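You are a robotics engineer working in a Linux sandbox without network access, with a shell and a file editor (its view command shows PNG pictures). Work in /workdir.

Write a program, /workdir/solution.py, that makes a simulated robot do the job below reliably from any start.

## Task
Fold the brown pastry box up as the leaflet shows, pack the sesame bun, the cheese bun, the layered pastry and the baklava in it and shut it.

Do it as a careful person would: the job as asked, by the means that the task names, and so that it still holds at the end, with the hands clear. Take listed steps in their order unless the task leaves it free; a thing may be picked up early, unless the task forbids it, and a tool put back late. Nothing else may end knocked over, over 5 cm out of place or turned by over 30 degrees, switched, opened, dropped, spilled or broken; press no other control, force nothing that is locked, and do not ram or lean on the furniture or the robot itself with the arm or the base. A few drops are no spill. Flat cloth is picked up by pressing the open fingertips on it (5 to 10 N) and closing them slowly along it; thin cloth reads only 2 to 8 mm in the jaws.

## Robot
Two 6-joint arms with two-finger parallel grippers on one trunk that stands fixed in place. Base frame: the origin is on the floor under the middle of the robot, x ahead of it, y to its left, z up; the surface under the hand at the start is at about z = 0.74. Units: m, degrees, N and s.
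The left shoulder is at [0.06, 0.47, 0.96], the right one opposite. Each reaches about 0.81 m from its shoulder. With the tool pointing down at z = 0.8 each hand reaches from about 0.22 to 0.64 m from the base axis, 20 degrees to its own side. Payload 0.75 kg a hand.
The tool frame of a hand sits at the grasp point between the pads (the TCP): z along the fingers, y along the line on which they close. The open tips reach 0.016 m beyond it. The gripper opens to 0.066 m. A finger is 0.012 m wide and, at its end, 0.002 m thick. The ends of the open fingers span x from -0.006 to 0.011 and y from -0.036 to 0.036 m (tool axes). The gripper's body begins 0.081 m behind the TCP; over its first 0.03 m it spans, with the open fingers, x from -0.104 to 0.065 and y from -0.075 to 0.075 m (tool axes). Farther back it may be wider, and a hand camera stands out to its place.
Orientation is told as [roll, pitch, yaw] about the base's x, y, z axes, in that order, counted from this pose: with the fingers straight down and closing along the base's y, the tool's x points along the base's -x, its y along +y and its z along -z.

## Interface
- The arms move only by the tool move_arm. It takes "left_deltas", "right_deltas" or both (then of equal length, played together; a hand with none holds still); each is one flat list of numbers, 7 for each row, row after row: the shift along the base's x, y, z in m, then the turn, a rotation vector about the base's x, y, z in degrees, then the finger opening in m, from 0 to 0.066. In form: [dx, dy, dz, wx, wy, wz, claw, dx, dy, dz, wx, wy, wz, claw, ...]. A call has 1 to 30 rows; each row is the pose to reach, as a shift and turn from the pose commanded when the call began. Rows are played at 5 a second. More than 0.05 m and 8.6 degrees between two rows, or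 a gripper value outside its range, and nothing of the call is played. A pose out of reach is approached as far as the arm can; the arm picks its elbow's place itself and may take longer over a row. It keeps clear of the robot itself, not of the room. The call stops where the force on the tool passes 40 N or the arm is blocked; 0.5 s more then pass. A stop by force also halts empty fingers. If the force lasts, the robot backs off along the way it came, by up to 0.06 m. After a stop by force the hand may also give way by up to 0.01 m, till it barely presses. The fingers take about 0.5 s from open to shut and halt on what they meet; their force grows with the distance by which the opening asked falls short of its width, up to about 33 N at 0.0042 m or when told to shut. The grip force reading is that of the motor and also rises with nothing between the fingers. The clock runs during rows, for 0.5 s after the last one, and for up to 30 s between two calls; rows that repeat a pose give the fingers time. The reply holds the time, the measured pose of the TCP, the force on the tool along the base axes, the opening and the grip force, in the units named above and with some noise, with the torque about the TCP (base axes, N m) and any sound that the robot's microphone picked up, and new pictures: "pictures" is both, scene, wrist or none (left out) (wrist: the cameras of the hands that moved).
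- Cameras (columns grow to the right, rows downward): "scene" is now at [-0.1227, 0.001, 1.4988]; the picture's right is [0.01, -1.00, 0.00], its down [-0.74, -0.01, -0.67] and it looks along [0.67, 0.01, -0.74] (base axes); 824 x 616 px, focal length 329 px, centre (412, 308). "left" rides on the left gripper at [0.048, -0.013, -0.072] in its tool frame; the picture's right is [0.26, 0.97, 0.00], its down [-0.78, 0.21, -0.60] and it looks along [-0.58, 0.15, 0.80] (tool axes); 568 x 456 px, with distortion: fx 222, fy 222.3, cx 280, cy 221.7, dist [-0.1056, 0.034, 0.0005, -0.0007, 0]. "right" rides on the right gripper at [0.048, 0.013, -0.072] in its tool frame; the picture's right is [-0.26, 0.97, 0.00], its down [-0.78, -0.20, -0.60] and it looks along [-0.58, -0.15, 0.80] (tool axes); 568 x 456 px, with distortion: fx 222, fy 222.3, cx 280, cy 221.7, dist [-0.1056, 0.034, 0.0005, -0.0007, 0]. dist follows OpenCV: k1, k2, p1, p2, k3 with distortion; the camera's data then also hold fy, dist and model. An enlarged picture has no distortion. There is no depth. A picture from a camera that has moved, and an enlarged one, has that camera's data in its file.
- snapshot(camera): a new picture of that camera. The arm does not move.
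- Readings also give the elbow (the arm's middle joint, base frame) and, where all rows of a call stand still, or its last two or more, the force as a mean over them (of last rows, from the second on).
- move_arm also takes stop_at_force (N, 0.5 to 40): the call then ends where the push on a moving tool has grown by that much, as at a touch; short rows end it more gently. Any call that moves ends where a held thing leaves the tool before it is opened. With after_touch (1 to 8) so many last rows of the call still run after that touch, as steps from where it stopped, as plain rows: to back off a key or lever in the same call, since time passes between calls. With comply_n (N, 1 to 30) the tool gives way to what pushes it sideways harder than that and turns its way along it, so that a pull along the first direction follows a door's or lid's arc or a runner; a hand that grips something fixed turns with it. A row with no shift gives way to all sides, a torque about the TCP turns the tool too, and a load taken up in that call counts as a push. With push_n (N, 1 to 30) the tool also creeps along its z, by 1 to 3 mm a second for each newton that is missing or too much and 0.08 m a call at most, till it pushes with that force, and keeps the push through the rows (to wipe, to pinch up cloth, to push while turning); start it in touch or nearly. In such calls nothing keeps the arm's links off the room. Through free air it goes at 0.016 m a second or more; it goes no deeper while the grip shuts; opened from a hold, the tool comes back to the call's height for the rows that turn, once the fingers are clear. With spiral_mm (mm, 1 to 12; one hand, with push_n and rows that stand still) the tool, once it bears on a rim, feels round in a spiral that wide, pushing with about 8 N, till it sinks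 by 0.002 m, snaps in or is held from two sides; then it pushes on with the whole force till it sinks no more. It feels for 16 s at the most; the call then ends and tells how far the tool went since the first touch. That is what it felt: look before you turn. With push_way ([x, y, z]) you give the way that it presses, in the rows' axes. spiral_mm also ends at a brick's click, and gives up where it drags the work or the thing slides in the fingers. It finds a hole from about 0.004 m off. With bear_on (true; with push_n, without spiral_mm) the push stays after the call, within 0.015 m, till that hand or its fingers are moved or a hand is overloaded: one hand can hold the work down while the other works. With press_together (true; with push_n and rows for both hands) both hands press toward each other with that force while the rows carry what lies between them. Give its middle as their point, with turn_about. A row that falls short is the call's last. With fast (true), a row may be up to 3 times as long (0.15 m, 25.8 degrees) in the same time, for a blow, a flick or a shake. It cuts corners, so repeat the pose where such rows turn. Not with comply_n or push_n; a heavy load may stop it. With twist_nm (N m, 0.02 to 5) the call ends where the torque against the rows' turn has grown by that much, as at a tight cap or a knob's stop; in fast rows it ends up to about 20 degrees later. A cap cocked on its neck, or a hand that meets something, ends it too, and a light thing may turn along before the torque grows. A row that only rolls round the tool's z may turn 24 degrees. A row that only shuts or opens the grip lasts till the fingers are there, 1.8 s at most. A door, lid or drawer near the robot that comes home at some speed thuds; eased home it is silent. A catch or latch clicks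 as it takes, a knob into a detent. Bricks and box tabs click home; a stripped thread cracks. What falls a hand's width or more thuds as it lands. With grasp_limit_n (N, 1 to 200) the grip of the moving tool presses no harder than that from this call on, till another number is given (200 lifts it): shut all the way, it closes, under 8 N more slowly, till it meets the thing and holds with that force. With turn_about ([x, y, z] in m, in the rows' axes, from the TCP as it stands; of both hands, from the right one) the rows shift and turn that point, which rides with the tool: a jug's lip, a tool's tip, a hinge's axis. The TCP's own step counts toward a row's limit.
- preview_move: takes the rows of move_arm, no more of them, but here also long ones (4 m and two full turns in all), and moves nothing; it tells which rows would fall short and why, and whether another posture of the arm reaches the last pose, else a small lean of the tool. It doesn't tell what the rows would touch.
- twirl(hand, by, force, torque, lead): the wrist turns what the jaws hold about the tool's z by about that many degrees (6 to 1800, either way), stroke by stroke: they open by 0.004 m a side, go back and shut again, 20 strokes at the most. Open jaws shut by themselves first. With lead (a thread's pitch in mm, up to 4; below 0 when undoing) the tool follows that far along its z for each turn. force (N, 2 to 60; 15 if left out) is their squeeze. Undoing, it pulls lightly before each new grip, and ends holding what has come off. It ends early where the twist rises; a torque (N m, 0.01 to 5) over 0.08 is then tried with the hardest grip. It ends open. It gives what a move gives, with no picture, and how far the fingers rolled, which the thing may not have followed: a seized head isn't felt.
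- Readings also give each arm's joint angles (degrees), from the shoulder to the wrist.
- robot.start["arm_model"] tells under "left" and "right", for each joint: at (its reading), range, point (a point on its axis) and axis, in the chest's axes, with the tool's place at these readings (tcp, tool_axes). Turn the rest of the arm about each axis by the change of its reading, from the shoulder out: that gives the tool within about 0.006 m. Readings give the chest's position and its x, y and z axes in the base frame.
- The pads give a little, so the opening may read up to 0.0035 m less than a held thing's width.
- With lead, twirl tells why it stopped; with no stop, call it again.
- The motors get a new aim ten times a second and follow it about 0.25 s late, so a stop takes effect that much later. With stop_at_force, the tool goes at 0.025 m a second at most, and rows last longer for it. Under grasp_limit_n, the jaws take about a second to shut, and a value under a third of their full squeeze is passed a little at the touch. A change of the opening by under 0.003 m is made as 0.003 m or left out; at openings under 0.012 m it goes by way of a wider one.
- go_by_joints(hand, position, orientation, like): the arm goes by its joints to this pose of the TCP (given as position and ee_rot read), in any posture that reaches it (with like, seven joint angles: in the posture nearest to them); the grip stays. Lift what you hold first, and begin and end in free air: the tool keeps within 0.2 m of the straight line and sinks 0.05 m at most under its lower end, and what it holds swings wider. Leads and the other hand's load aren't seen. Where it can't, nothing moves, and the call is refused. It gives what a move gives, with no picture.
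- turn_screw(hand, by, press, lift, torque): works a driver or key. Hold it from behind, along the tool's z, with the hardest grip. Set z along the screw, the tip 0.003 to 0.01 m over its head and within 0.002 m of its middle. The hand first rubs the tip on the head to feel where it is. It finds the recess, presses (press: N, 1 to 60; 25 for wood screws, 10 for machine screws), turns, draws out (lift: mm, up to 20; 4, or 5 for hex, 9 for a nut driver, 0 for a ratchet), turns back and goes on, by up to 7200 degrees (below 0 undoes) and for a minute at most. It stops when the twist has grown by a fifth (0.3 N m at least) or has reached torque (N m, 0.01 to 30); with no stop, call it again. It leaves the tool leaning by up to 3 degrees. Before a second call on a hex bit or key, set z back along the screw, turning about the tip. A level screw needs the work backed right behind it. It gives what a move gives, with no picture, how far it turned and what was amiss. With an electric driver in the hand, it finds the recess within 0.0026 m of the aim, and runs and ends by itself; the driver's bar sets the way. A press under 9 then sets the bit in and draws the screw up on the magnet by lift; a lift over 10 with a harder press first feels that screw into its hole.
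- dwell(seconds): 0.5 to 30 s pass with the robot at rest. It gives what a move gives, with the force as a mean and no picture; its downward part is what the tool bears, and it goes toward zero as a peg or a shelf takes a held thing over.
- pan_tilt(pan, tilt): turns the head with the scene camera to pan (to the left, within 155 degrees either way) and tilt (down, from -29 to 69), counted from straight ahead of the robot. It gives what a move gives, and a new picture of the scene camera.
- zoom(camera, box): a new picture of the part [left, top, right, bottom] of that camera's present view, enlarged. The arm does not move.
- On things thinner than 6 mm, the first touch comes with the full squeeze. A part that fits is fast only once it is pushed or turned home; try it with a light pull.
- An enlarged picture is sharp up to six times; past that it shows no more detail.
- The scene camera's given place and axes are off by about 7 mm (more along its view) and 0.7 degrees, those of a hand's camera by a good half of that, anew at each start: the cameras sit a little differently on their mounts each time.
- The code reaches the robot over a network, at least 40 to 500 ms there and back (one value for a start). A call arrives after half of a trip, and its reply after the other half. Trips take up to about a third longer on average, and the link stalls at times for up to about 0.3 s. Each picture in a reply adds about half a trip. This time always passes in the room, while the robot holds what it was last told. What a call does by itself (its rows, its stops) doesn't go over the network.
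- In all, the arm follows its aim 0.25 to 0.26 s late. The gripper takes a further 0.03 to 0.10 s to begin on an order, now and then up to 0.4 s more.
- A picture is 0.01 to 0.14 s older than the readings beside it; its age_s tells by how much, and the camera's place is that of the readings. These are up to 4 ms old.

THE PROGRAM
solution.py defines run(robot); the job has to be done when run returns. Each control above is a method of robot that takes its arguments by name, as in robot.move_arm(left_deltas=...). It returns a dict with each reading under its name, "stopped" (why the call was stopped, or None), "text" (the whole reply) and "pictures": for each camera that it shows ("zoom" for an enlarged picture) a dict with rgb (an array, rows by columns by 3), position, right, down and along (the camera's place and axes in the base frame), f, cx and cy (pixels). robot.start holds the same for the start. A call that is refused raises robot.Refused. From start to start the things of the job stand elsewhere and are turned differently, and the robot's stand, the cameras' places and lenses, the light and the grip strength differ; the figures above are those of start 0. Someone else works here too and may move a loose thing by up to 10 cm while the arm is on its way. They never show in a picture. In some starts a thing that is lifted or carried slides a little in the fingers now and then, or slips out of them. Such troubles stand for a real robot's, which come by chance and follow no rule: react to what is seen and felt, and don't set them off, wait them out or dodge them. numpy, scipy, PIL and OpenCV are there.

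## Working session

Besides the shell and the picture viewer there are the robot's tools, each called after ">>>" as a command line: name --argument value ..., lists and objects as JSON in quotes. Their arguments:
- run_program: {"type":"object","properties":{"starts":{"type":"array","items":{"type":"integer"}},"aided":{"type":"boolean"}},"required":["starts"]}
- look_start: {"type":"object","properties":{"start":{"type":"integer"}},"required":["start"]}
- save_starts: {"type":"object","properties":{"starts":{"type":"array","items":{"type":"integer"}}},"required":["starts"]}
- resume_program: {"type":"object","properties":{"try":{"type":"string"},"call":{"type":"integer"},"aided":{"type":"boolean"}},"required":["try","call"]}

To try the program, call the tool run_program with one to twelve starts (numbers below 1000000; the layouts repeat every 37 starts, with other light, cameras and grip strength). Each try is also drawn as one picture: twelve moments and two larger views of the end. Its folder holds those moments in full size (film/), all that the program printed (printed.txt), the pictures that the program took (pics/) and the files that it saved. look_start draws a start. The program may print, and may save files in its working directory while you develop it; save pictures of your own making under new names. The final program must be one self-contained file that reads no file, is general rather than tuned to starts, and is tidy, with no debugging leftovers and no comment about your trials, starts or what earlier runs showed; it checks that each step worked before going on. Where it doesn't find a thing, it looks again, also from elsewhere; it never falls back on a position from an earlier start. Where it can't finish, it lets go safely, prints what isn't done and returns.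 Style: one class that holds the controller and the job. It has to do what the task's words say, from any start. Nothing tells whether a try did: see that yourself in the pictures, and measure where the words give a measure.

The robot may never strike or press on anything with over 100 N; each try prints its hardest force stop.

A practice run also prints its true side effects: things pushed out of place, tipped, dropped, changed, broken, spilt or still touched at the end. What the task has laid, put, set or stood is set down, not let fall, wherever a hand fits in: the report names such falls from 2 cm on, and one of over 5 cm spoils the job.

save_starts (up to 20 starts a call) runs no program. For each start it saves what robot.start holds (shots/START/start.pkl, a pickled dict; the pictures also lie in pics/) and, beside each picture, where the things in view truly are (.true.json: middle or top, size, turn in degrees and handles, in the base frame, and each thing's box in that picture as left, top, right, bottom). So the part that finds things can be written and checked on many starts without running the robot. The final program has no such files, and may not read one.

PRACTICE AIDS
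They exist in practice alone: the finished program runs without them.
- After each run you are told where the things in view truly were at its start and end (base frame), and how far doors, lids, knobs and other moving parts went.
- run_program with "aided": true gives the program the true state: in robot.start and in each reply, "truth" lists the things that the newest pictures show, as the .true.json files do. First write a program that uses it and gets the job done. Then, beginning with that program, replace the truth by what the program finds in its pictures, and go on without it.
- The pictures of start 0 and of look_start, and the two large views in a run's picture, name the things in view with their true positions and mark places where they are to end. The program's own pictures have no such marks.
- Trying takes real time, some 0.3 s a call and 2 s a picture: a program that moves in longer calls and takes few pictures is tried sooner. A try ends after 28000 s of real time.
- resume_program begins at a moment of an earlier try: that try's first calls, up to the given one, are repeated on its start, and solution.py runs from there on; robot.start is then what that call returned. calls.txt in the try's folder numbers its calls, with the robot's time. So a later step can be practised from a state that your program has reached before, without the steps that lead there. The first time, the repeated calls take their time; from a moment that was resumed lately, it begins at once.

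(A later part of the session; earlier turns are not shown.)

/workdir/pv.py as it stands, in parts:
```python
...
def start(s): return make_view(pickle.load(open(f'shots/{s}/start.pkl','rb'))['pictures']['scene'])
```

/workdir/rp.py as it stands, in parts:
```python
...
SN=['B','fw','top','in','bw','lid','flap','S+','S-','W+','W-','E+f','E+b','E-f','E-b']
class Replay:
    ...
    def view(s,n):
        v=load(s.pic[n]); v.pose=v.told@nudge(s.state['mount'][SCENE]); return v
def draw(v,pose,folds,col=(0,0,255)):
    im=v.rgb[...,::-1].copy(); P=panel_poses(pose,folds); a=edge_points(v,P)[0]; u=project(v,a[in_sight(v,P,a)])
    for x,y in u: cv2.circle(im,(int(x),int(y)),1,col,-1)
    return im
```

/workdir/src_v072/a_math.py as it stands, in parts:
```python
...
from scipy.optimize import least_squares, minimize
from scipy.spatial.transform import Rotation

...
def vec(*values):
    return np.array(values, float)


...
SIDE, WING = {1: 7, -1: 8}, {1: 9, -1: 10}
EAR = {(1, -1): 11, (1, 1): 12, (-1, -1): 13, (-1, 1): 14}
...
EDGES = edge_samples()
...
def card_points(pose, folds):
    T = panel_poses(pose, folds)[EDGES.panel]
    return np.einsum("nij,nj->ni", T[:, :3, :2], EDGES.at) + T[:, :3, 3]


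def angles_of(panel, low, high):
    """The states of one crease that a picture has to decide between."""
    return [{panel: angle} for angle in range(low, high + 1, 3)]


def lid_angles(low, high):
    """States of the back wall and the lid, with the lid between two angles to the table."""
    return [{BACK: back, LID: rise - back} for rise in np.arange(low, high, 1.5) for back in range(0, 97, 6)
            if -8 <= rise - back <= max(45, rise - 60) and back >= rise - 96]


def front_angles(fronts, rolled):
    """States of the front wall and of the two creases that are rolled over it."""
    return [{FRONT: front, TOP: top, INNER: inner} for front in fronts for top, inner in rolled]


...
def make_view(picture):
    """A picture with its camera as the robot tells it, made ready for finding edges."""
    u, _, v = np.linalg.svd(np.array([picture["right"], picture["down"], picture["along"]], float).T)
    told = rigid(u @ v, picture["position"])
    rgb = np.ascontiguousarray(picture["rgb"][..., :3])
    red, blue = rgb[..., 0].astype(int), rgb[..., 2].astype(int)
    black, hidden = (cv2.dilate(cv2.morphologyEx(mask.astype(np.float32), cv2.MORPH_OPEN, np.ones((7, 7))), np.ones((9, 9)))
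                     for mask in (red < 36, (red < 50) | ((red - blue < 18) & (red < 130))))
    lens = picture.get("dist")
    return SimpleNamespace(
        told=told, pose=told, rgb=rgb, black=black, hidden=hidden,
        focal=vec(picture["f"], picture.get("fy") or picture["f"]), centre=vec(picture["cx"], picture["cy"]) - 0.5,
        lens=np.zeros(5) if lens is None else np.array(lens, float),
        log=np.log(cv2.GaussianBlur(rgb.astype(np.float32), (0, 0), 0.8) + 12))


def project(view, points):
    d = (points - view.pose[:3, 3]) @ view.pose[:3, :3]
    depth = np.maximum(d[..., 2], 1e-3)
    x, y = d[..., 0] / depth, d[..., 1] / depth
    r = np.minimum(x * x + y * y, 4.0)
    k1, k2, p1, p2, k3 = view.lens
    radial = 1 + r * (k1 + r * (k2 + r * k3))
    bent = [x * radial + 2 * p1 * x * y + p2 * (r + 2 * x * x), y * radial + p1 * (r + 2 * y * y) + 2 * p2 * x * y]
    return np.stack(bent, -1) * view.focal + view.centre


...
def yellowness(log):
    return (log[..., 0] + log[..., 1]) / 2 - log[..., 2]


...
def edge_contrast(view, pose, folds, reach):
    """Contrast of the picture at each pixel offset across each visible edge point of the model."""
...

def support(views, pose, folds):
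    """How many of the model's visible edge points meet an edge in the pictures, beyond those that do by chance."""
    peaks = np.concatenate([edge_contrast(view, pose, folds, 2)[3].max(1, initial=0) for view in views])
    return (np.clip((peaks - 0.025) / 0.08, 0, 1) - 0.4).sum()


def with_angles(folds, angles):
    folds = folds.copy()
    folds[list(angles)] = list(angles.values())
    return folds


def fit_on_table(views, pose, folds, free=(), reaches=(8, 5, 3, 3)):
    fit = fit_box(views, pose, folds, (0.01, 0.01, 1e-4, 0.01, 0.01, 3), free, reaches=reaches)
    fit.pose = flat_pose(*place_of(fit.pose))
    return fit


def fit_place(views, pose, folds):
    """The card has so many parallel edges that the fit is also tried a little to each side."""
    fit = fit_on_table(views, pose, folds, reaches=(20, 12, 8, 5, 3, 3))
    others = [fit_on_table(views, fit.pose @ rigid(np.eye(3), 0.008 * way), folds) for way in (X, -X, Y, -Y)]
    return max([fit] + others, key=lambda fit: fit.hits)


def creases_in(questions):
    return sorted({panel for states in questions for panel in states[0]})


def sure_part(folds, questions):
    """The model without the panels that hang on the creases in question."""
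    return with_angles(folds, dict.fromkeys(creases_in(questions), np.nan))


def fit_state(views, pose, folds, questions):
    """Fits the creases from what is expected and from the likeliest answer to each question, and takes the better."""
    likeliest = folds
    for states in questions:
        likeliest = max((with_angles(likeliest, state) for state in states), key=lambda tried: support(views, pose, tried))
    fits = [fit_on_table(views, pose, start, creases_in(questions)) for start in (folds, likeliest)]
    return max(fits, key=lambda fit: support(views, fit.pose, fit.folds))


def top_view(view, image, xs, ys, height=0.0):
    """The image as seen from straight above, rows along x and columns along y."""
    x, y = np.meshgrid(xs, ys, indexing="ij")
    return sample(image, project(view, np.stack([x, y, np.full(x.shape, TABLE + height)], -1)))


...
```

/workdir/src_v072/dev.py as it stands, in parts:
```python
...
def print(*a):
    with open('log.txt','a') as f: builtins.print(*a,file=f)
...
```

```bash
cd /workdir && cat src/b_pastry.py; cat dry.py; cat t33.py; cat rp.py; cat t37.py; cat t36.py
```

```text
# ---------------------------------------------------------------- pastries

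PASTRY_BASE = 0.003                       # pan and card lift a pastry by about as much


def pastry_kind(name, width, length, height, domed):
    """A convex model: a dome on an oval or a block, with its length along y."""
    if domed:
        c, s = cos_sin(np.arange(0, 360, 15))
        rings = ((0.04, 0.71), (0.11, 0.93), (0.19, 1.0), (0.47, 0.95), (0.71, 0.81), (0.89, 0.58), (0.99, 0.25))
        points = np.vstack([np.c_[c * radius, s * radius, np.full(len(c), 2 * z)] for z, radius in rings])
    else:
        points = np.array([(x, y, z) for x in (-1, 1) for y in (-1, 1) for z in (0, 2)])
    return SimpleNamespace(name=name, width=width, length=length, height=height,
                           points=points * (width / 2, length / 2, height / 2) + PASTRY_BASE * Z)


BUN = pastry_kind("bun", 0.053, 0.069, 0.031, True)
LAYERED = pastry_kind("layered pastry", 0.046, 0.056, 0.027, False)
BAKLAVA = pastry_kind("baklava", 0.038, 0.048, 0.025, False)
PLACES_IN_BOX = ((BUN, vec(0.031, 0.029)), (BUN, vec(-0.031, -0.031)), (LAYERED, vec(-0.033, 0.039)), (BAKLAVA, vec(0.037, -0.037)))


def pastry_edge_rating(inside, outside):
    """From 0 to 1: a pastry has a sharp outline and nothing grey within it, whereas its pan is grey."""
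    warm_inside, warm_outside = (np.clip((yellowness(side) - 0.1) / 0.15, 0, 1) for side in (inside, outside))
    return warm_inside * (0.75 * np.tanh(contrast_of(inside - outside) / 0.3) + 0.25 * (1 - warm_outside))


def pastry_outline(view, kind, place, count=60):
    """Points along the outline that a pastry at (x, y, yaw) shows to the view, and their directions."""
    points = apply(flat_pose(*place), kind.points)
    hull = cv2.convexHull(project(view, points).astype(np.float32), returnPoints=False)[:, 0]
    ring = points[np.r_[hull, hull[0]]]
    run = np.r_[0, np.cumsum(np.linalg.norm(np.diff(project(view, ring), axis=0), axis=1))]
    outline = np.column_stack([np.interp(np.linspace(0, run[-1], count, endpoint=False), run, column) for column in ring.T])
    return outline, np.roll(outline, 1, 0) - np.roll(outline, -1, 0)


def pastry_match(view, kind, place):
    points, _ = pastry_outline(view, kind, place)
    outline = project(view, points)
    outward = (np.roll(outline, -1, 0) - np.roll(outline, 1, 0))[:, ::-1] * (1, -1)
    outward *= view.focal[0] / np.linalg.norm(points[0] - view.pose[:3, 3]) / (np.linalg.norm(outward, axis=1)[:, None] + 1e-9)
    offsets = outward * vec(0.0007, 0.0015, 0.003)[:, None, None]
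    match = pastry_edge_rating(sample(view.log, outline - offsets), sample(view.log, outline + offsets))
    return np.where(sample(view.black, outline + offsets, 1) > 0.01, 0.35, match).mean()


def colours_on(view, xy):
    grid = np.arange(-0.018, 0.018, 0.001)
    return top_view(view, view.log, xy[0] + grid, xy[1] + grid, 0.022)


def shows_green(view, xy):
    """The baklava alone has green in it."""
    log = colours_on(view, xy)
    return ((log[..., 1] - log[..., 0] > 0.04) & (yellowness(log) > 0.2)).mean() > 0.015


def fit_pastry(view, kind, place):
    start = NONE
    for size in (3, 1):
        result = minimize(lambda change: -pastry_match(view, kind, place + change * (0.001, 0.001, 3)), start, method="Nelder-Mead",
                          options=dict(initial_simplex=start + np.vstack([NONE, np.eye(3) * size]), xatol=0.2, fatol=0.002))
        start = result.x
    x, y, yaw = place + start * (0.001, 0.001, 3)
    return SimpleNamespace(kind=kind, xy=vec(x, y), yaw=yaw, match=-result.fun,
                           redness=np.mean(colours_on(view, (x, y)) @ vec(1, -1, 0)))


def find_pastries(view, middle, span):
    """All that looks like a pastry within span of a point, the best first."""
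    maps, shifts = edge_maps(view, view.black, middle, span + 0.1, 0.002, pastry_edge_rating), np.arange(-span, span, 0.002)
    yaws, fits = np.arange(0, 180, 10), []
    for kind in (BUN, LAYERED, BAKLAVA):
        votes = np.array([edge_votes(maps, *pastry_outline(view, kind, (*middle[:2], yaw)), shifts) for yaw in yaws])
        peaks = np.argwhere(votes == maximum_filter(votes, (7, 5, 5), mode="wrap"))
        peaks = peaks[np.argsort(-votes[tuple(peaks.T)])[:150]]
        places = [vec(middle[0] + shifts[i], middle[1] + shifts[j], yaws[k]) for k, i, j in peaks]
        places = [place for place in places if shows_green(view, place) == (kind is BAKLAVA)]
        places.sort(key=lambda place: -pastry_match(view, kind, place))
        fits += [fit_pastry(view, kind, place) for place in places[:12]]
    found = []
    for fit in sorted(fits, key=lambda fit: -fit.match):
        if fit.match > 0.55 and all(np.linalg.norm(fit.xy - other.xy) > 0.035 for other in found):
            found.append(fit)
    return found
# dev: dry run with an ideal robot; reports reach, joint ranges, hand-hand and platform distances
from hm import *
import sys
class Dry(PastryBoxJob):
    def __init__(s,place,folds={}):
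        s.joint_offset={h:np.zeros(6) for h in MIRROR}; s.box=flat_pose(*place); s.folds=with_angles(np.zeros(15),folds) if folds else np.zeros(15)
        s.room=lambda p: np.ones(len(p)); s.clicks=2; s.packed=[]; s.questions=(); s.hands={}; s.log=[]
        for h in MIRROR:
            s.hands[h]=st=SimpleNamespace(finger=0,lag=np.zeros(6),trim=np.zeros(6),p=vec(0.3,-0.52*MIRROR[h],1.03),R=s.leaning(0,0,45,False),gap=.066,push=NONE)
            st.q=s.posture(h,st.p,st.R,st.gap)
    def joints(s,h): return s.hands[h].q
    def gap(s,h): return max(s.hands[h].gap,.04*(s.hands[h].gap==0))
    def tip(s,h): return s.hands[h].p.copy()
    def resync(s,h): pass
    def look(s,*a,**k): pass
    def bring_to(s,*a): pass
    def station(s,*a): pass
    def play(s,*a,**k): pass
    def move(s,paths,step=.03,twist=7,hold=0,**k):
        paths={h:[p] if isinstance(p,dict) else p for h,p in paths.items()}; rows=s.spread_out(paths,step,twist)
        f=sys._getframe(1); tag=f.f_code.co_name+':%d'%f.f_lineno
        for k in range(len(list(rows.values())[0])):
            for h in rows:
                st=s.hands[h]; r=rows[h][k]; q=inverse(h,r['p']-r['R']@s.tip_in_tool(h,r['gap']),r['R'],st.q)
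                vars(st).update(r)
                if q is not None: st.q=q
            C={h:cloud(st.p,st.R,st.gap,st.finger)[::3] for h,st in s.hands.items()}
            d=dist(C[LEFT],C[RIGHT]) if np.linalg.norm(s.hands[LEFT].p-s.hands[RIGHT].p)<.4 else .3
            for h in rows:
                st=s.hands[h]; c=C[h]; pl=np.hypot(np.maximum(c[:,0]-PLATFORM_X,0),np.maximum(c[:,2]-PLATFORM_Z,0)).min()
                s.log.append((tag,h,wrist_reach(h,st.p+0,st.R) if 0 else np.linalg.norm(st.p-st.R@s.tip_in_tool(h,st.gap)-st.R[:,2]*WRIST_TO_TCP-shoulder(h)),d,pl,*np.degrees(st.q)))
    def report(s,name):
        for h in MIRROR:
            L=[l for l in s.log if l[1]==h]
            if not L: continue
            A=np.array([l[2:] for l in L]); w=lambda i:L[i][0]
            print('%-14s'%name,h[0],'reach %.3f..%.3f(%s)'%(A[:,0].min(),A[:,0].max(),w(A[:,0].argmax())),'hands %.0f(%s)'%(A[:,1].min()*1e3,w(A[:,1].argmin())),'plat %.0f'%(A[:,2].min()*1e3),'J2 %d J3 %d J4 %d..%d J5 %d..%d J6 %d..%d'%(A[:,4].min(),A[:,5].max(),A[:,6].min(),A[:,6].max(),A[:,7].min(),A[:,7].max(),A[:,8].min(),A[:,8].max()))
def dry(name,place,folds,f):
    b=Dry(place,folds)
    try: f(b)
    except Setback as e: print(name,place,'SETBACK',e)
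    b.report('%s %.3f %.3f'%(name,*place[:2])); return b
SIDES={7:94,8:94,11:-40,12:-40,13:-40,14:-40}; EARS={7:92,8:92,11:88,12:88,13:88,14:88}; TRAY={**EARS,1:90,2:90,3:90}
from dry import *
for place in ((.35,.14,0),(.33,.125,0),(.37,.17,0)):
  for bw,lid in ((44,30),(37,15),(32,12)):
    print(bw,lid)
    for e in (-1,1):
        dry('wing%d'%e,place,{**TRAY,4:bw,5:lid},lambda b:(b.fold_wing(e),b.fold_wing(e)))
    dry('flap',place,{**TRAY,4:bw,5:lid,9:90,10:90,6:-30},lambda b:b.bend_flap())
# dev: replay looks of a run offline.  R=Replay('071_start7'); R.view(call) ; R.truth(call)
from pv import *
import re,base64,zlib
SN=['B','fw','top','in','bw','lid','flap','S+','S-','W+','W-','E+f','E+b','E-f','E-b']
class Replay:
    def __init__(s,run):
        s.d=d='runs/'+run; calls=[l.split() for l in open(d+'/calls.txt')]
        z=[int(c[0]) for c in calls if c[3]=='zoom']; pics=sorted(glob.glob(d+'/pics/*_zoom.png')); s.pic=dict(zip(z[-len(pics):],pics))
        st=sorted(glob.glob(d+'/state_s[1-9].txt'))[0]; s.state=pickle.loads(zlib.decompress(base64.b64decode(open(st).read().split()[1])))
        s.looks={}
        for l in open(d+'/log.txt'):
            m=re.match(r'\s+> (\S*) \[(\d+)\] true \[(.*?)\] (\S+)',l)
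            if m:
                f=np.zeros(15); e=np.zeros(15)
                for k,a,b in re.findall(r' (\S+?)=([-\d.]+)\??(?:/([-\d]+))?',l): f[SN.index(k)]=float(a); e[SN.index(k)]=float(b or a)
                s.looks[int(m[2])]=(m[1],flat_pose(*eval(m[3])[:2],float(m[4])),f,e)
    def view(s,n):
        v=load(s.pic[n]); v.pose=v.told@nudge(s.state['mount'][SCENE]); return v
def draw(v,pose,folds,col=(0,0,255)):
    im=v.rgb[...,::-1].copy(); P=panel_poses(pose,folds); a=edge_points(v,P)[0]; u=project(v,a[in_sight(v,P,a)])
    for x,y in u: cv2.circle(im,(int(x),int(y)),1,col,-1)
    return im
from rp import *
ims=[]
for run,n in (('074_start1',96),('074_start13',None),('074_start16',161)):
    R=Replay(run)
    if n is None: n=[k for k,v in R.looks.items() if v[0]=='look:check' and 15<v[2][8]<25][0]
    v=R.view(n); tag,pose,f,e=R.looks[n]
    fit=fit_on_table([v],pose,f,reaches=(12,8,5,3,3)); print(run,n,f[8],e[8],'q',fit.quality)
    print([ (a,int(support([v],fit.pose,with_angles(f,{8:a})))) for a in range(0,100,4)])
    ims.append(draw(v,fit.pose,f)[150:600,100:760])
cv2.imwrite('m.png',np.vstack([np.hstack(ims[:2]),np.hstack([ims[2],ims[2]*0])]))
from t34 import *
from scipy.optimize import least_squares
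rows=[]; keys=[]
for r,(rec,q0) in D.items():
    for h in MIRROR:
        keys.append((r,h))
        for x in rec:
            if x[0]!=h: continue
            q=x[4]; J=J6(h,q); R=forward(h,q)[1]; B=np.eye(6); B[3:,3:]=R
            rows.append(dict(k=len(keys)-1,h=h,tag=x[1],y=x[4]-x[3],lag=x[5],J=J,Ji=np.linalg.inv(J)@B,f=jacobian(h,q,vec(0,0,-.12))[2],e=(about_y(q[1])@UPPER_ARM)[0],q=q,goal=x[2]))
def sf(P,f,e,use):
    s=-np.r_[0,P[:4],0]*f+np.r_[0,P[4]*use,0,0,0,0]*e
    return s,P[5:11]+np.r_[0,P[11:13],0,0,0]*np.abs(s)
for use in (1,0):
    def res(P):
        out=[]
        for r in rows:
            s,fr=sf(P,r['f'],r['e'],use); d=P[13+6*r['k']:19+6*r['k']]*np.r_[[1e-3]*3,[np.radians(1)]*3]
            e=r['J']@(r['y']-np.radians(s-fr*r['lag'])-r['Ji']@d); out.append(np.r_[e[:3]*1e3,np.degrees(e[3:])*2])
        return np.r_[np.concatenate(out),P*1e-3]
    s=least_squares(res,np.r_[np.ones(13)*.3,np.zeros(36)],loss='soft_l1'); P=s.x
    print('sag',P[:5],'fr',P[5:11],P[11:13]); E=s.fun[:6*len(rows)].reshape(-1,6); print('sd',E.std(0))
    for i,(r,h) in enumerate(keys):
        q,qc=D[r][1][h]; sg,fr=sf(P,jacobian(h,q,vec(0,0,-.12))[2],(about_y(q[1])@UPPER_ARM)[0],use)
        true=forward(h,qc)[0]+P[13+6*i:16+6*i]*1e-3
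        print(r,h,P[13+6*i:19+6*i],'cmd-read',(true-forward(h,q)[0])*1e3,[ (true-forward(h,q-np.radians(sg-np.clip(sg,-fr*k,fr*k)))[0])*1e3 for k in (0,.5,1)])
```

```bash
cd /workdir && cat pv.py; ls runs | tail -30; cat > t38.py <<'E'
from rp import *
ims=[]
for run,n in (('074_start1',96),('074_start13',None),('074_start16',161)):
    R=Replay(run)
    if n is None: n=[k for k,v in R.looks.items() if v[0]=='look:check' and 15<v[2][8]<25][0]
    v=R.view(n); tag,pose,f,e=R.looks[n]
    im=v.rgb[...,::-1].copy(); m=im.copy(); m[v.hidden>.5]=(255,0,0)
    ims.append(np.vstack([im,m]))
cv2.imwrite('m.png',cv2.resize(np.hstack(ims),None,fx=.6,fy=.6,interpolation=cv2.INTER_AREA))
E
python3 t38.py
```

```text
from hm import *
import json,pickle
def load(path):
    j=json.load(open(path.replace('.png','.json'))); j=dict(j); j['rgb']=cv2.imread(path)[...,::-1].copy()
    for k,a in (('f','focal'),('f','fx')):
        if k not in j and a in j: j[k]=j[a]
    return make_view(j)
def kept(v):
    w=make_view(dict(rgb=cv2.imdecode(v['png'],1),position=v['pose'][:3,3],right=v['pose'][:3,0],down=v['pose'][:3,1],along=v['pose'][:3,2],f=v['focal'][0],fy=v['focal'][1],cx=v['centre'][0]+.5,cy=v['centre'][1]+.5,dist=v['lens'])); return w
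def true(s):
    T={}
    for f in glob.glob(f'shots/{s}/pics/*.true.json'):
        j=json.load(open(f)); j=j if isinstance(j,list) else j.get('things',j)
        for t in j: T[t['name']]=t
    return T
def start(s): return make_view(pickle.load(open(f'shots/{s}/start.pkl','rb'))['pictures']['scene'])
065_start7
066_start7
067_start7
068_start7
069_start7
070_start1
070_start12
070_start13
070_start14
070_start16
070_start17
070_start18
070_start3
070_start4
070_start6
071_start1
071_start7
072_start1
072_start16
072_start19
072_start7
073_start1
073_start19
074_start1
074_start13
074_start16
074_start19
075_start1
075_start19
075_start7
```

View /workdir/m.png

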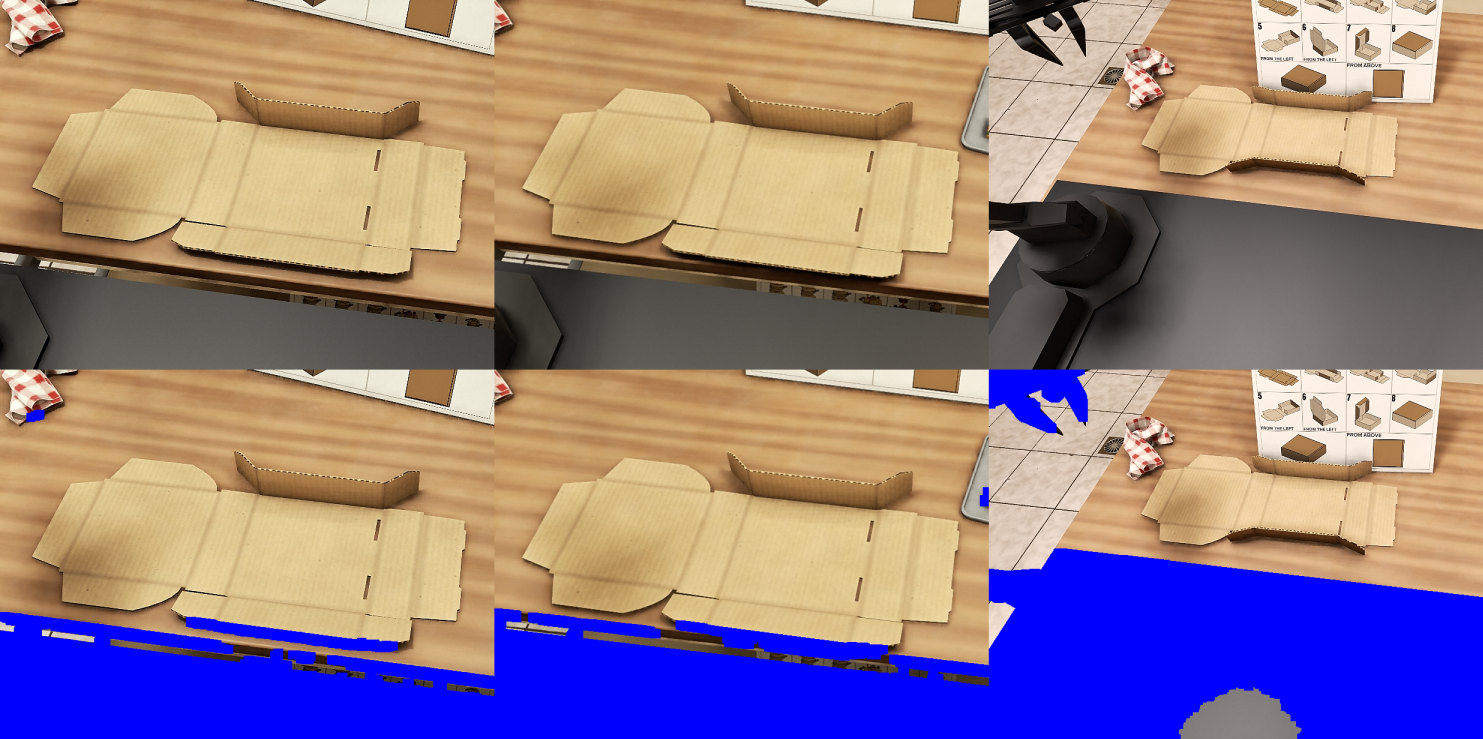

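```bash
cd /workdir && cat > t39.py <<'E'
from rp import *
ims=[]
runs=['074_start1','074_start13','074_start16','074_start19','072_start7','072_start19']
for run in runs:
    R=Replay(run); ks=[k for k,v in R.looks.items() if k in R.pic and v[0].startswith('look')]
    for n in (ks[len(ks)//3],ks[-3]):
        v=R.view(n); red,blue=v.rgb[...,0].astype(int),v.rgb[...,2].astype(int)
        y=yellowness(v.log); 
        mask=(y<0.25)&(red<130)
        h=cv2.dilate(cv2.morphologyEx(mask.astype(np.float32), cv2.MORPH_OPEN, np.ones((7, 7))), np.ones((9, 9)))
        m=v.rgb[...,::-1].copy(); m[(v.hidden>.5)&(h>.5)]=(255,0,0); m[(v.hidden>.5)&(h<.5)]=(0,255,0); m[(v.hidden<.5)&(h>.5)]=(0,0,255)
        d=(red<60)&(v.hidden>.5)
        print(run,n,np.percentile(y[d],[5,25,50,75,95,99]).round(2) if d.any() else '')
        ims.append(cv2.resize(m,None,fx=.45,fy=.45,interpolation=cv2.INTER_AREA))
cv2.imwrite('m.png',np.vstack([np.hstack(ims[i:i+4]) for i in (0,4,8)]))
E
python3 t39.py
```

```text
074_start1 74 [0.1 0.1 0.5 0.8 0.8 0.9]
074_start1 159 [0.1 0.1 0.2 0.5 0.8 0.9]
074_start13 74 [0.1 0.1 0.1 0.7 0.8 0.9]
074_start13 169 [0.1 0.1 0.2 0.3 0.8 0.9]
074_start16 113 [0.  0.1 0.1 0.1 0.2 0.4]
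074_start16 317 [0.  0.1 0.1 0.1 0.4 0.6]
074_start19 66 [-0.   0.   0.   0.1  0.3  0.6]
074_start19 198 [-0.  -0.   0.   0.1  0.7  0.7]
072_start7 116 [-0.1 -0.   0.1  0.3  0.6  0.8]
072_start7 368 [-0.1  0.2  0.4  0.6  0.7  0.8]
072_start19 58 [-0.   0.   0.1  0.1  0.3  0.6]
072_start19 283 [-0.   0.   0.   0.1  0.5  0.7]
```

View /workdir/m.png

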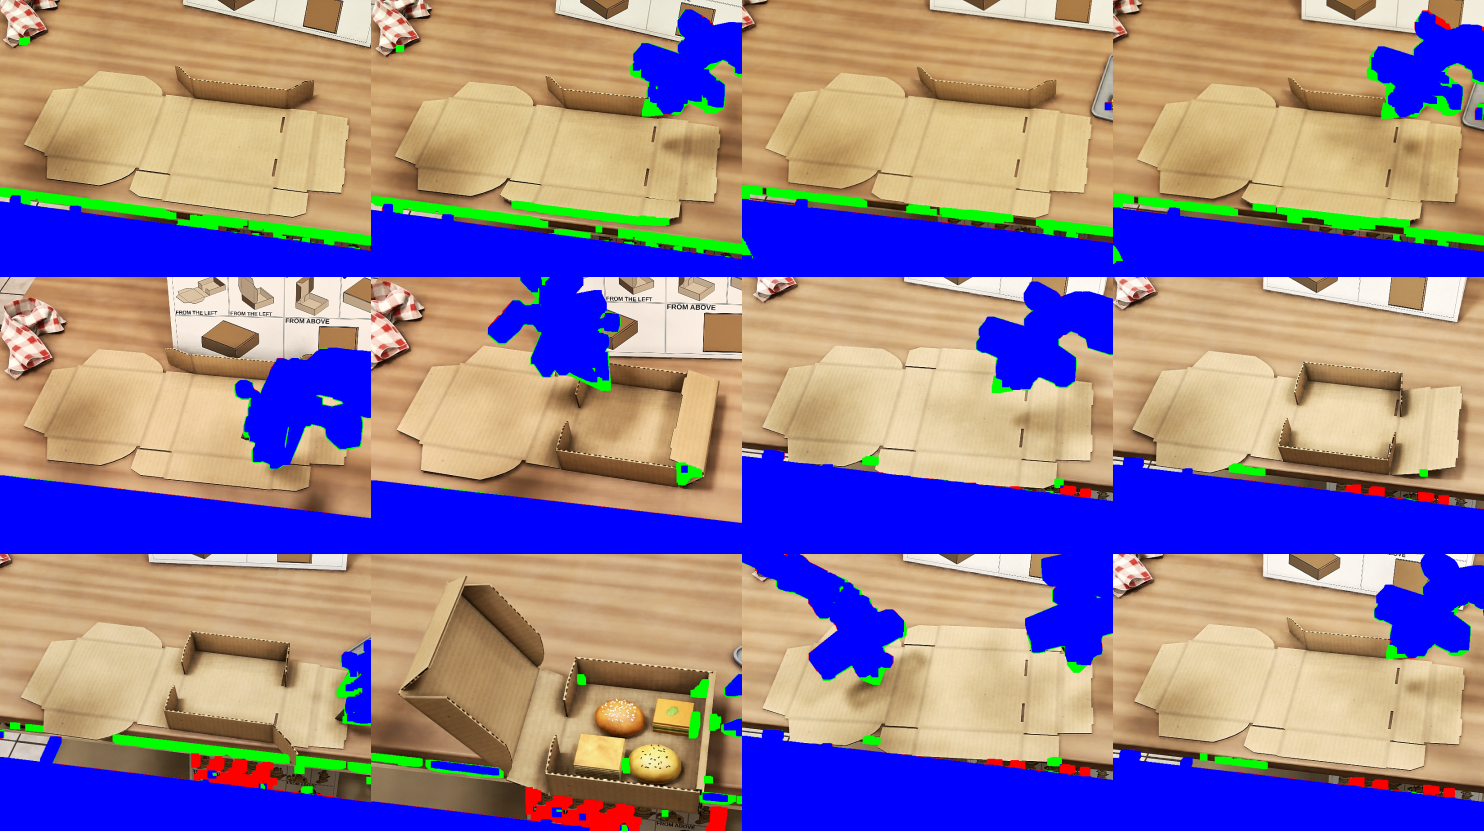

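```bash
cd /workdir && cat hm.py | head -30; cp -r src src_v074; python3 - <<'E'
import re
p='src/a_math.py'; s=open(p).read()
old=s[s.index("    red, blue = rgb[..., 0].astype(int)"):s.index("def project(view, points):")]
new='''    log, red, lens = np.log(cv2.GaussianBlur(rgb.astype(np.float32), (0, 0), 0.8) + 12), rgb[..., 0], picture.get("dist")
    robot = np.maximum(patches((yellowness(log) < 0.27) & (red < 130), 7), patches(red < 50, 23))
    return SimpleNamespace(
        told=told, pose=told, rgb=rgb, log=log, black=patches(red < 36, 7), hidden=robot,
        focal=vec(picture["f"], picture.get("fy") or picture["f"]), centre=vec(picture["cx"], picture["cy"]) - 0.5,
        lens=np.zeros(5) if lens is None else np.array(lens, float))


def patches(mask, width):
    """The parts of a mask that are at least so many pixels wide, with a margin."""
    return cv2.dilate(cv2.morphologyEx(mask.astype(np.float32), cv2.MORPH_OPEN, np.ones((width, width))), np.ones((9, 9)))


'''
s=s.replace(old,new); open(p,'w').write(s)
E
cat > t40.py <<'E'
# regression of crease readings on replayed looks
from rp import *
import sys,hm
from multiprocessing import Pool
def cases(run):
    R=Replay(run); out=[]; stage=0; prev=np.zeros(15)
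    marks=[(int(m[2]),int(m[1])) for m in re.finditer(r'===== s(\d) call (\d+)',open(R.d+'/log.txt').read())]
    for n,(tag,pose,f,e) in sorted(R.looks.items()):
        st=max([k for c,k in marks if c<n] or [0])
        if tag in('look:check','look:take_stock') and n in R.pic: out.append((run,n,st,pose,f,prev))
        prev=f
    return out
def one(c):
    run,n,st,pose,f,prev=c; R=Replay(run); v=R.view(n); d=np.abs(f-prev); rise=f[BACK]+f[LID]
    if st==1:
        e=1 if d[7]>=d[8] else -1; Q=(angles_of(SIDE[e],0,114),angles_of(EAR[e,1],-69,30),angles_of(EAR[e,-1],-69,30))
    elif st==2:
        e,g=max(EAR,key=lambda k:d[EAR[k]]); Q=(angles_of(SIDE[e],69,108),angles_of(EAR[e,g],-69,114))
    elif st==3:
        Q=[front_angles(np.arange(0,60,1.5),((0,0),(5,5)))] if f[FRONT]<30 and f[INNER]<15 else [front_angles(range(15,97,3),[(t,i) for t in (5,30,55,75,90) for i in range(5,110,10)])]
    elif st==4: Q=[lid_angles(0,110)]
    elif st==5:
        e=1 if d[9]>=d[10] else -1; Q=(lid_angles(max(rise-20,0),rise+20),angles_of(WING[e],-12,114),angles_of(FLAP,-60,30))
    elif st==6: Q=(lid_angles(15,85),angles_of(FLAP,-60,114))
    else: Q=[lid_angles(15,186)]
    C=creases_in(Q); start=f.copy(); start[C]=prev[C]
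    fit=fit_place([v],pose,sure_part(start,Q)); q=fit.quality
    fit=fit_state([v],fit.pose,start,Q)
    err=(fit.folds-f)
    if st==3: err[INNER]+=err[TOP]; err[TOP]=0
    if st>3: err[LID]+=err[BACK]; err[BACK]/=3
    return '%s %d s%d q%.2f %s %s'%(run,n,st,q,' '.join('%s=%.0f/%.0f'%(SN[i],f[i],fit.folds[i]) for i in C),'  <<<<' if np.abs(err).max()>7 else '')
if __name__=='__main__':
    cs=[c for r in sys.argv[1:] or ['071_start1','071_start7','072_start1','072_start16','072_start19','072_start7','074_start1','074_start13','074_start16','074_start19'] for c in cases(r)]
    with Pool(8) as p: L=p.map(one,cs)
    print(len(L),'cases'); print('\n'.join(l for l in L if '<<' in l))
E
nproc; time OMP_NUM_THREADS=1 python3 t40.py
```

```text
# dev: offline hand model + clearance checks
import glob,numpy as np
from scipy.spatial import cKDTree
exec(''.join(open(p).read() for p in sorted(glob.glob('src/[a-z]_*.py'))))
np.set_printoptions(precision=1,suppress=True,linewidth=200)
def blk(x,y,z,h=0.006):
    g=np.stack(np.meshgrid(*[np.linspace(a,b,max(2,int((b-a)/h)+1)) for a,b in (x,y,z)],indexing='ij'),-1)
    m=np.ones(g.shape[:3],bool); m[1:-1,1:-1,1:-1]=False; return g[m]
BODY=np.vstack([blk((-.033,.033),(-.075,.075),(-.125,-.097)),blk((-.035,.035),(-.035,.035),(-.24,-.125)),blk((-.104,-.06),(-.023,.023),(-.16,-.105)),blk((-.06,-.03),(-.02,.02),(-.175,-.15)),blk((.04,.065),(-.022,.022),(-.11,-.088))])
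def fingers(gap):
    out=[]
    for d in np.arange(0,.097,.004):
        w=min(.005+d*.3,.028); t=min(.002+d*.42,.024)
        for s in (1,-1):
            out+= [(x,s*(gap/2+y),-d) for x in np.linspace(-w,w,2+int(w/.003)) for y in (0,t)]
    return np.array(out)
def cloud(p,R,gap,finger=0,body=False):
    pts=BODY if body else np.vstack([BODY,fingers(gap)])
    return p+(pts-[0,finger*gap/2,0])@R.T
def dist(a,b): return cKDTree(a).query(b)[0].min()
def job(x=.36,y=.17,yaw=0):
    b=PastryBoxJob.__new__(PastryBoxJob); b.box=flat_pose(x,y,yaw); b.folds=np.zeros(15); b.joint_offset={h:np.zeros(6) for h in MIRROR}
    b.hands={h:SimpleNamespace(finger=0) for h in MIRROR}; return b
def card(b,folds=None,only=None):
    P=panel_poses(b.box,b.folds if folds is None else folds); g=np.stack(np.meshgrid(np.arange(-.14,.14,.003),np.arange(-.21,.37,.003)),-1).reshape(-1,2); l=panel_at(g)
    return np.vstack([apply(P[i],np.c_[g[l==i],np.zeros((l==i).sum())]) for i in (only or range(15))])
def qq(b,h,p,R,gap=0):
    q=b.posture(h,p,R,gap); return None if q is None else np.round(np.degrees(q)).astype(int)
2
107 cases
071_start7 133 s1 q0.93 S-=87/27 E-f=-38/-42 E-b=-38/-34   <<<<
071_start7 239 s3 q0.87 fw=48/42 top=5/62 in=6/120   <<<<
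071_start7 256 s3 q0.74 fw=52/50 top=56/39 in=32/57   <<<<
072_start1 113 s1 q0.94 S-=88/56 E-f=-40/-0 E-b=-40/-34   <<<<
072_start1 147 s2 q0.95 S+=92/90 E+b=87/100   <<<<
072_start1 206 s3 q0.89 fw=-0/78 top=0/91 in=32/94   <<<<
072_start1 230 s3 q0.91 fw=0/2 top=1/5 in=66/40   <<<<
072_start7 89 s1 q0.92 S-=93/29 E-f=-42/-44 E-b=-42/-35   <<<<
072_start7 158 s3 q0.86 fw=48/42 top=5/62 in=5/121   <<<<
072_start7 182 s3 q0.73 fw=90/87 top=70/97 in=109/90   <<<<
072_start7 198 s3 q0.70 fw=90/87 top=95/79 in=84/109   <<<<
072_start7 224 s4 q0.63 bw=16/27 lid=37/39   <<<<
072_start7 265 s5 q0.80 bw=29/26 lid=40/42 flap=-33/-42 W+=74/78   <<<<
074_start16 161 s1 q0.94 S-=77/50 E-f=-19/-9 E-b=-19/-13   <<<<
074_start16 179 s1 q0.92 S-=94/91 E-f=-43/-36 E-b=-43/-33   <<<<
074_start19 133 s1 q0.87 S-=93/57 E-f=-43/-2 E-b=-43/-33   <<<<
real	1m40.793s
user	3m10.981s
sys	0m0.685s
```

```bash
cd /workdir && python3 - <<'E'
p='src/a_math.py'; s=open(p).read()
old=s[s.index("def support(views, pose, folds):"):s.index("def with_angles(folds, angles):")]
new='''def support(views, pose, folds):
    """How much of the model's outline meets an edge in the pictures beyond chance; edges that coincide count once."""
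    total = 0
    for view in views:
        _, pixels, _, contrast = edge_contrast(view, pose, folds, 2)
        crowd = np.exp(-cdist(pixels, pixels, "sqeuclidean") / 40).sum(1)
        total += ((np.clip((contrast.max(1, initial=0) - 0.025) / 0.08, 0, 1) - 0.4) / crowd).sum()
    return total


'''
s=s.replace(old,new).replace("from scipy.spatial.transform","from scipy.spatial.distance import cdist\nfrom scipy.spatial.transform")
s=s.replace('''    likeliest = folds
    for states in questions:''','''    likeliest = sure_part(folds, questions)
    for states in questions:''')
open(p,'w').write(s)
E
sed -i 's/Pool(8)/Pool(2)/' t40.py; time OMP_NUM_THREADS=1 python3 t40.py
```

```text
107 cases
071_start7 133 s1 q0.93 S-=87/43 E-f=-38/-39 E-b=-38/-33   <<<<
072_start1 162 s2 q0.95 S+=90/91 E+f=85/70   <<<<
072_start7 89 s1 q0.92 S-=93/40 E-f=-42/-42 E-b=-42/-35   <<<<
072_start7 116 s2 q0.92 S+=91/92 E+f=87/70   <<<<
072_start7 158 s3 q0.86 fw=48/40 top=5/36 in=5/-16   <<<<
072_start7 182 s3 q0.73 fw=90/87 top=70/100 in=109/58   <<<<
072_start7 198 s3 q0.70 fw=90/87 top=95/91 in=84/66   <<<<
072_start7 224 s4 q0.63 bw=16/25 lid=37/41   <<<<
072_start7 265 s5 q0.80 bw=29/26 lid=40/42 flap=-33/-46 W+=74/77   <<<<
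072_start7 273 s5 q0.79 bw=29/25 lid=41/44 flap=-35/-43 W+=90/90   <<<<
074_start13 119 s1 q0.96 S-=19/5 E-f=0/4 E-b=0/5   <<<<
074_start16 133 s1 q0.97 S-=22/6 E-f=0/2 E-b=0/1   <<<<
074_start16 216 s2 q0.85 S+=91/89 E+f=86/70   <<<<
074_start19 160 s2 q0.81 S+=88/89 E+f=84/71   <<<<
real	2m39.372s
user	5m1.468s
sys	0m0.576s
```

```bash
cd /workdir && cat > t41.py <<'E'
from rp import *
ims=[]
for run,n,P,rng,nan in (('074_start13',119,8,range(0,100,5),(13,14)),('072_start7',89,8,range(0,110,5),(13,14)),('072_start1',162,11,range(50,110,3),()),('074_start19',160,11,range(50,110,3),())):
    R=Replay(run); v=R.view(n); tag,pose,f,e=R.looks[n]
    fit=fit_on_table([v],pose,f,reaches=(12,8,5,3,3)); g=f.copy(); g[list(nan)]=np.nan
    S=[support([v],fit.pose,with_angles(g,{P:a})) for a in rng]
    print(run,n,f[P],' '.join('%d:%d'%(a,s-min(S)) for a,s in zip(rng,S)))
    c=project(v,card_points(fit.pose,f)[EDGES.panel==P]).mean(0).astype(int); x0=np.clip(c[0]-170,0,824-340); y0=np.clip(c[1]-90,0,616-180)
    ims.append(np.hstack([cv2.resize(im[y0:y0+180,x0:x0+340],None,fx=2,fy=2) for im in (v.rgb[...,::-1],draw(v,fit.pose,f))]))
cv2.imwrite('m.png',np.vstack(ims))
E
python3 t41.py
```

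```text
074_start13 119 19.0 0:17 5:17 10:17 15:17 20:17 25:3 30:0 35:0 40:0 45:0 50:0 55:4 60:8 65:1 70:0 75:0 80:0 85:1 90:1 95:1
072_start7 89 93.0 0:0 5:0 10:0 15:2 20:6 25:11 30:24 35:24 40:24 45:14 50:23 55:16 60:10 65:8 70:2 75:2 80:2 85:18 90:23 95:21 100:2 105:1
072_start1 162 85.0 50:0 53:0 56:1 59:2 62:4 65:5 68:6 71:6 74:6 77:5 80:5 83:4 86:4 89:4 92:3 95:4 98:3 101:3 104:3 107:3
074_start19 160 84.0 50:0 53:0 56:1 59:2 62:4 65:6 68:6 71:6 74:6 77:5 80:6 83:6 86:5 89:5 92:4 95:4 98:3 101:3 104:3 107:3
```

View /workdir/m.png

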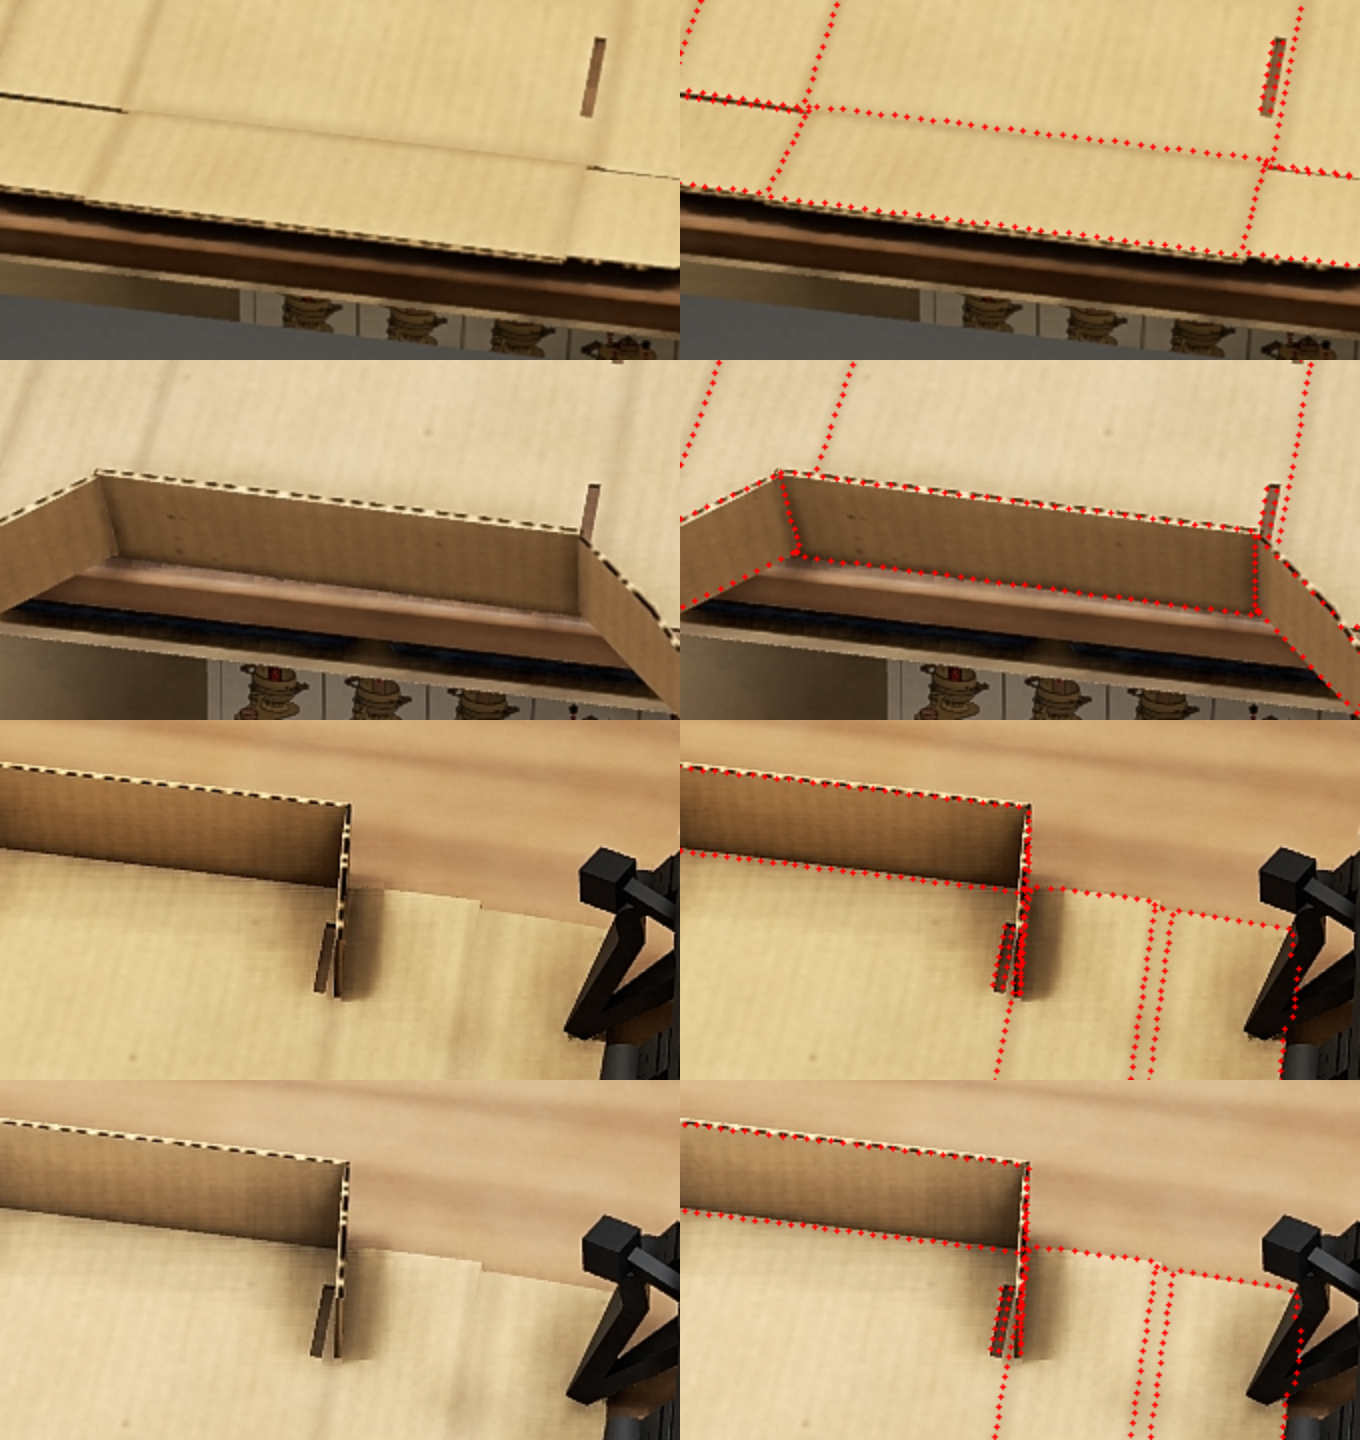

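```bash
cd /workdir && python3 - <<'E'
p='src/a_math.py'; s=open(p).read()
old=s[s.index("def fit_state(views, pose, folds, questions):"):s.index("def top_view(")]
new='''def best_answers(views, pose, folds, states, count):
    """The best of the states that differ clearly from one another."""
    best = []
    for tried in sorted((with_angles(folds, state) for state in states), key=lambda tried: -support(views, pose, tried)):
        if len(best) < count and all(np.nanmax(np.abs(tried - other)) > 14 for other in best):
            best.append(tried)
    return best


def fit_state(views, pose, folds, questions):
    """Fits the creases from what is expected, unless other answers to the questions match the pictures clearly better."""
    answers = best_answers(views, pose, sure_part(folds, questions), questions[0], 3)
    for states in questions[1:]:
        answers = [best_answers(views, pose, answer, states, 1)[0] for answer in answers]
    fits = [fit_on_table(views, pose, start, creases_in(questions)) for start in [folds] + answers]
    return max(fits, key=lambda fit: support(views, fit.pose, fit.folds) + 4 * (fit is fits[0]))


'''
s=s.replace(old,new); open(p,'w').write(s)
p='t40.py'; s=open(p).read()
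s=s.replace("start[C]=prev[C]","start[C]=prev[C] if MODE else f[C]+np.random.default_rng(n).uniform(-5,5,len(C))")
s=s.replace("def cases(","import os; MODE=int(os.environ.get('MODE',1))\ndef cases(")
open(p,'w').write(s)
E
time OMP_NUM_THREADS=1 MODE=0 python3 t40.py; OMP_NUM_THREADS=1 MODE=1 python3 t40.py
```

```text
107 cases
072_start7 158 s3 q0.86 fw=48/40 top=5/36 in=5/-16   <<<<
072_start7 182 s3 q0.73 fw=90/88 top=70/73 in=109/85   <<<<
072_start7 198 s3 q0.70 fw=90/88 top=95/77 in=84/80   <<<<
072_start7 224 s4 q0.63 bw=16/25 lid=37/41   <<<<
072_start7 265 s5 q0.80 bw=29/26 lid=40/42 flap=-33/-44 W+=74/78   <<<<
107 cases
072_start1 162 s2 q0.95 S+=90/91 E+f=85/70   <<<<
072_start1 206 s3 q0.89 fw=-0/1 top=0/-2 in=32/-1   <<<<
072_start7 116 s2 q0.92 S+=91/92 E+f=87/70   <<<<
072_start7 124 s2 q0.85 S-=88/85 E-f=87/-41   <<<<
072_start7 158 s3 q0.86 fw=48/40 top=5/36 in=5/-16   <<<<
072_start7 182 s3 q0.73 fw=90/88 top=70/73 in=109/85   <<<<
072_start7 198 s3 q0.70 fw=90/88 top=95/77 in=84/80   <<<<
072_start7 224 s4 q0.63 bw=16/25 lid=37/41   <<<<
072_start7 265 s5 q0.80 bw=29/26 lid=40/42 flap=-33/-46 W+=74/77   <<<<
072_start7 273 s5 q0.79 bw=29/25 lid=41/44 flap=-35/-43 W+=90/90   <<<<
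074_start1 96 s1 q0.91 S-=20/3 E-f=1/3 E-b=0/1   <<<<
074_start13 96 s1 q0.96 S-=20/8 E-f=0/2 E-b=0/1   <<<<
074_start16 133 s1 q0.97 S-=22/6 E-f=0/2 E-b=0/1   <<<<
074_start16 179 s1 q0.92 S-=94/91 E-f=-43/-36 E-b=-43/-33   <<<<
074_start16 216 s2 q0.85 S+=91/89 E+f=86/70   <<<<
074_start19 118 s1 q0.94 S-=21/4 E-f=0/3 E-b=0/2   <<<<
074_start19 160 s2 q0.81 S+=88/89 E+f=84/71   <<<<
real	3m10.519s
user	6m7.803s
sys	0m0.724s
```

```bash
cd /workdir && cat > t42.py <<'E'
from rp import *
ims=[]; R=Replay('072_start7')
for n,ch in ((158,{1:40,2:36,3:-16}),(182,{1:88,2:73,3:85}),(224,{4:25,5:41})):
    v=R.view(n); tag,pose,f,e=R.looks[n]; print(n,f,e)
    fit=fit_on_table([v],pose,f,reaches=(12,8,5,3,3)); g=with_angles(f,ch)
    print(support([v],fit.pose,f),support([v],fit.pose,g),fit.quality)
    sl=np.s_[200:560,420:824] if n<200 else np.s_[100:560,0:516]
    ims.append(np.hstack([cv2.resize(im[sl],(505,450)) for im in (v.rgb[...,::-1],draw(v,fit.pose,f),draw(v,fit.pose,g,(255,0,0)))]))
cv2.imwrite('m.png',np.vstack(ims))
E
python3 t42.py
```

```text
158 [ 0.  47.8  5.1  5.4  0.   0.   0.  88.  88.   0.   0.  87.  87.  87.  87. ] [ 0. 47.  8.  3.  0.  0.  0. 89. 86.  0.  0. 87. 86. 87. 87.]
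108.56489130674187 113.48734744067836 0.85584617
182 [  0.   89.8  69.6 108.6   0.    0.    0.   90.   90.    0.    0.   90.   87.   90.   87. ] [  0.  88.  73. 106.   0.   0.   0.  89.  86.   0.   0.  87.  86.  87.  87.]
122.32159091027967 128.900490627729 0.75541455
224 [  0.   89.5  92.   87.2  16.   37.  -12.   90.   90.    0.    0.   90.   87.   90.   86. ] [ 0. 90. 90. 90. 28. 36.  0. 90. 90.  0.  0. 87. 86. 87. 87.]
98.27702221578079 158.19964221579664 0.59613174
```

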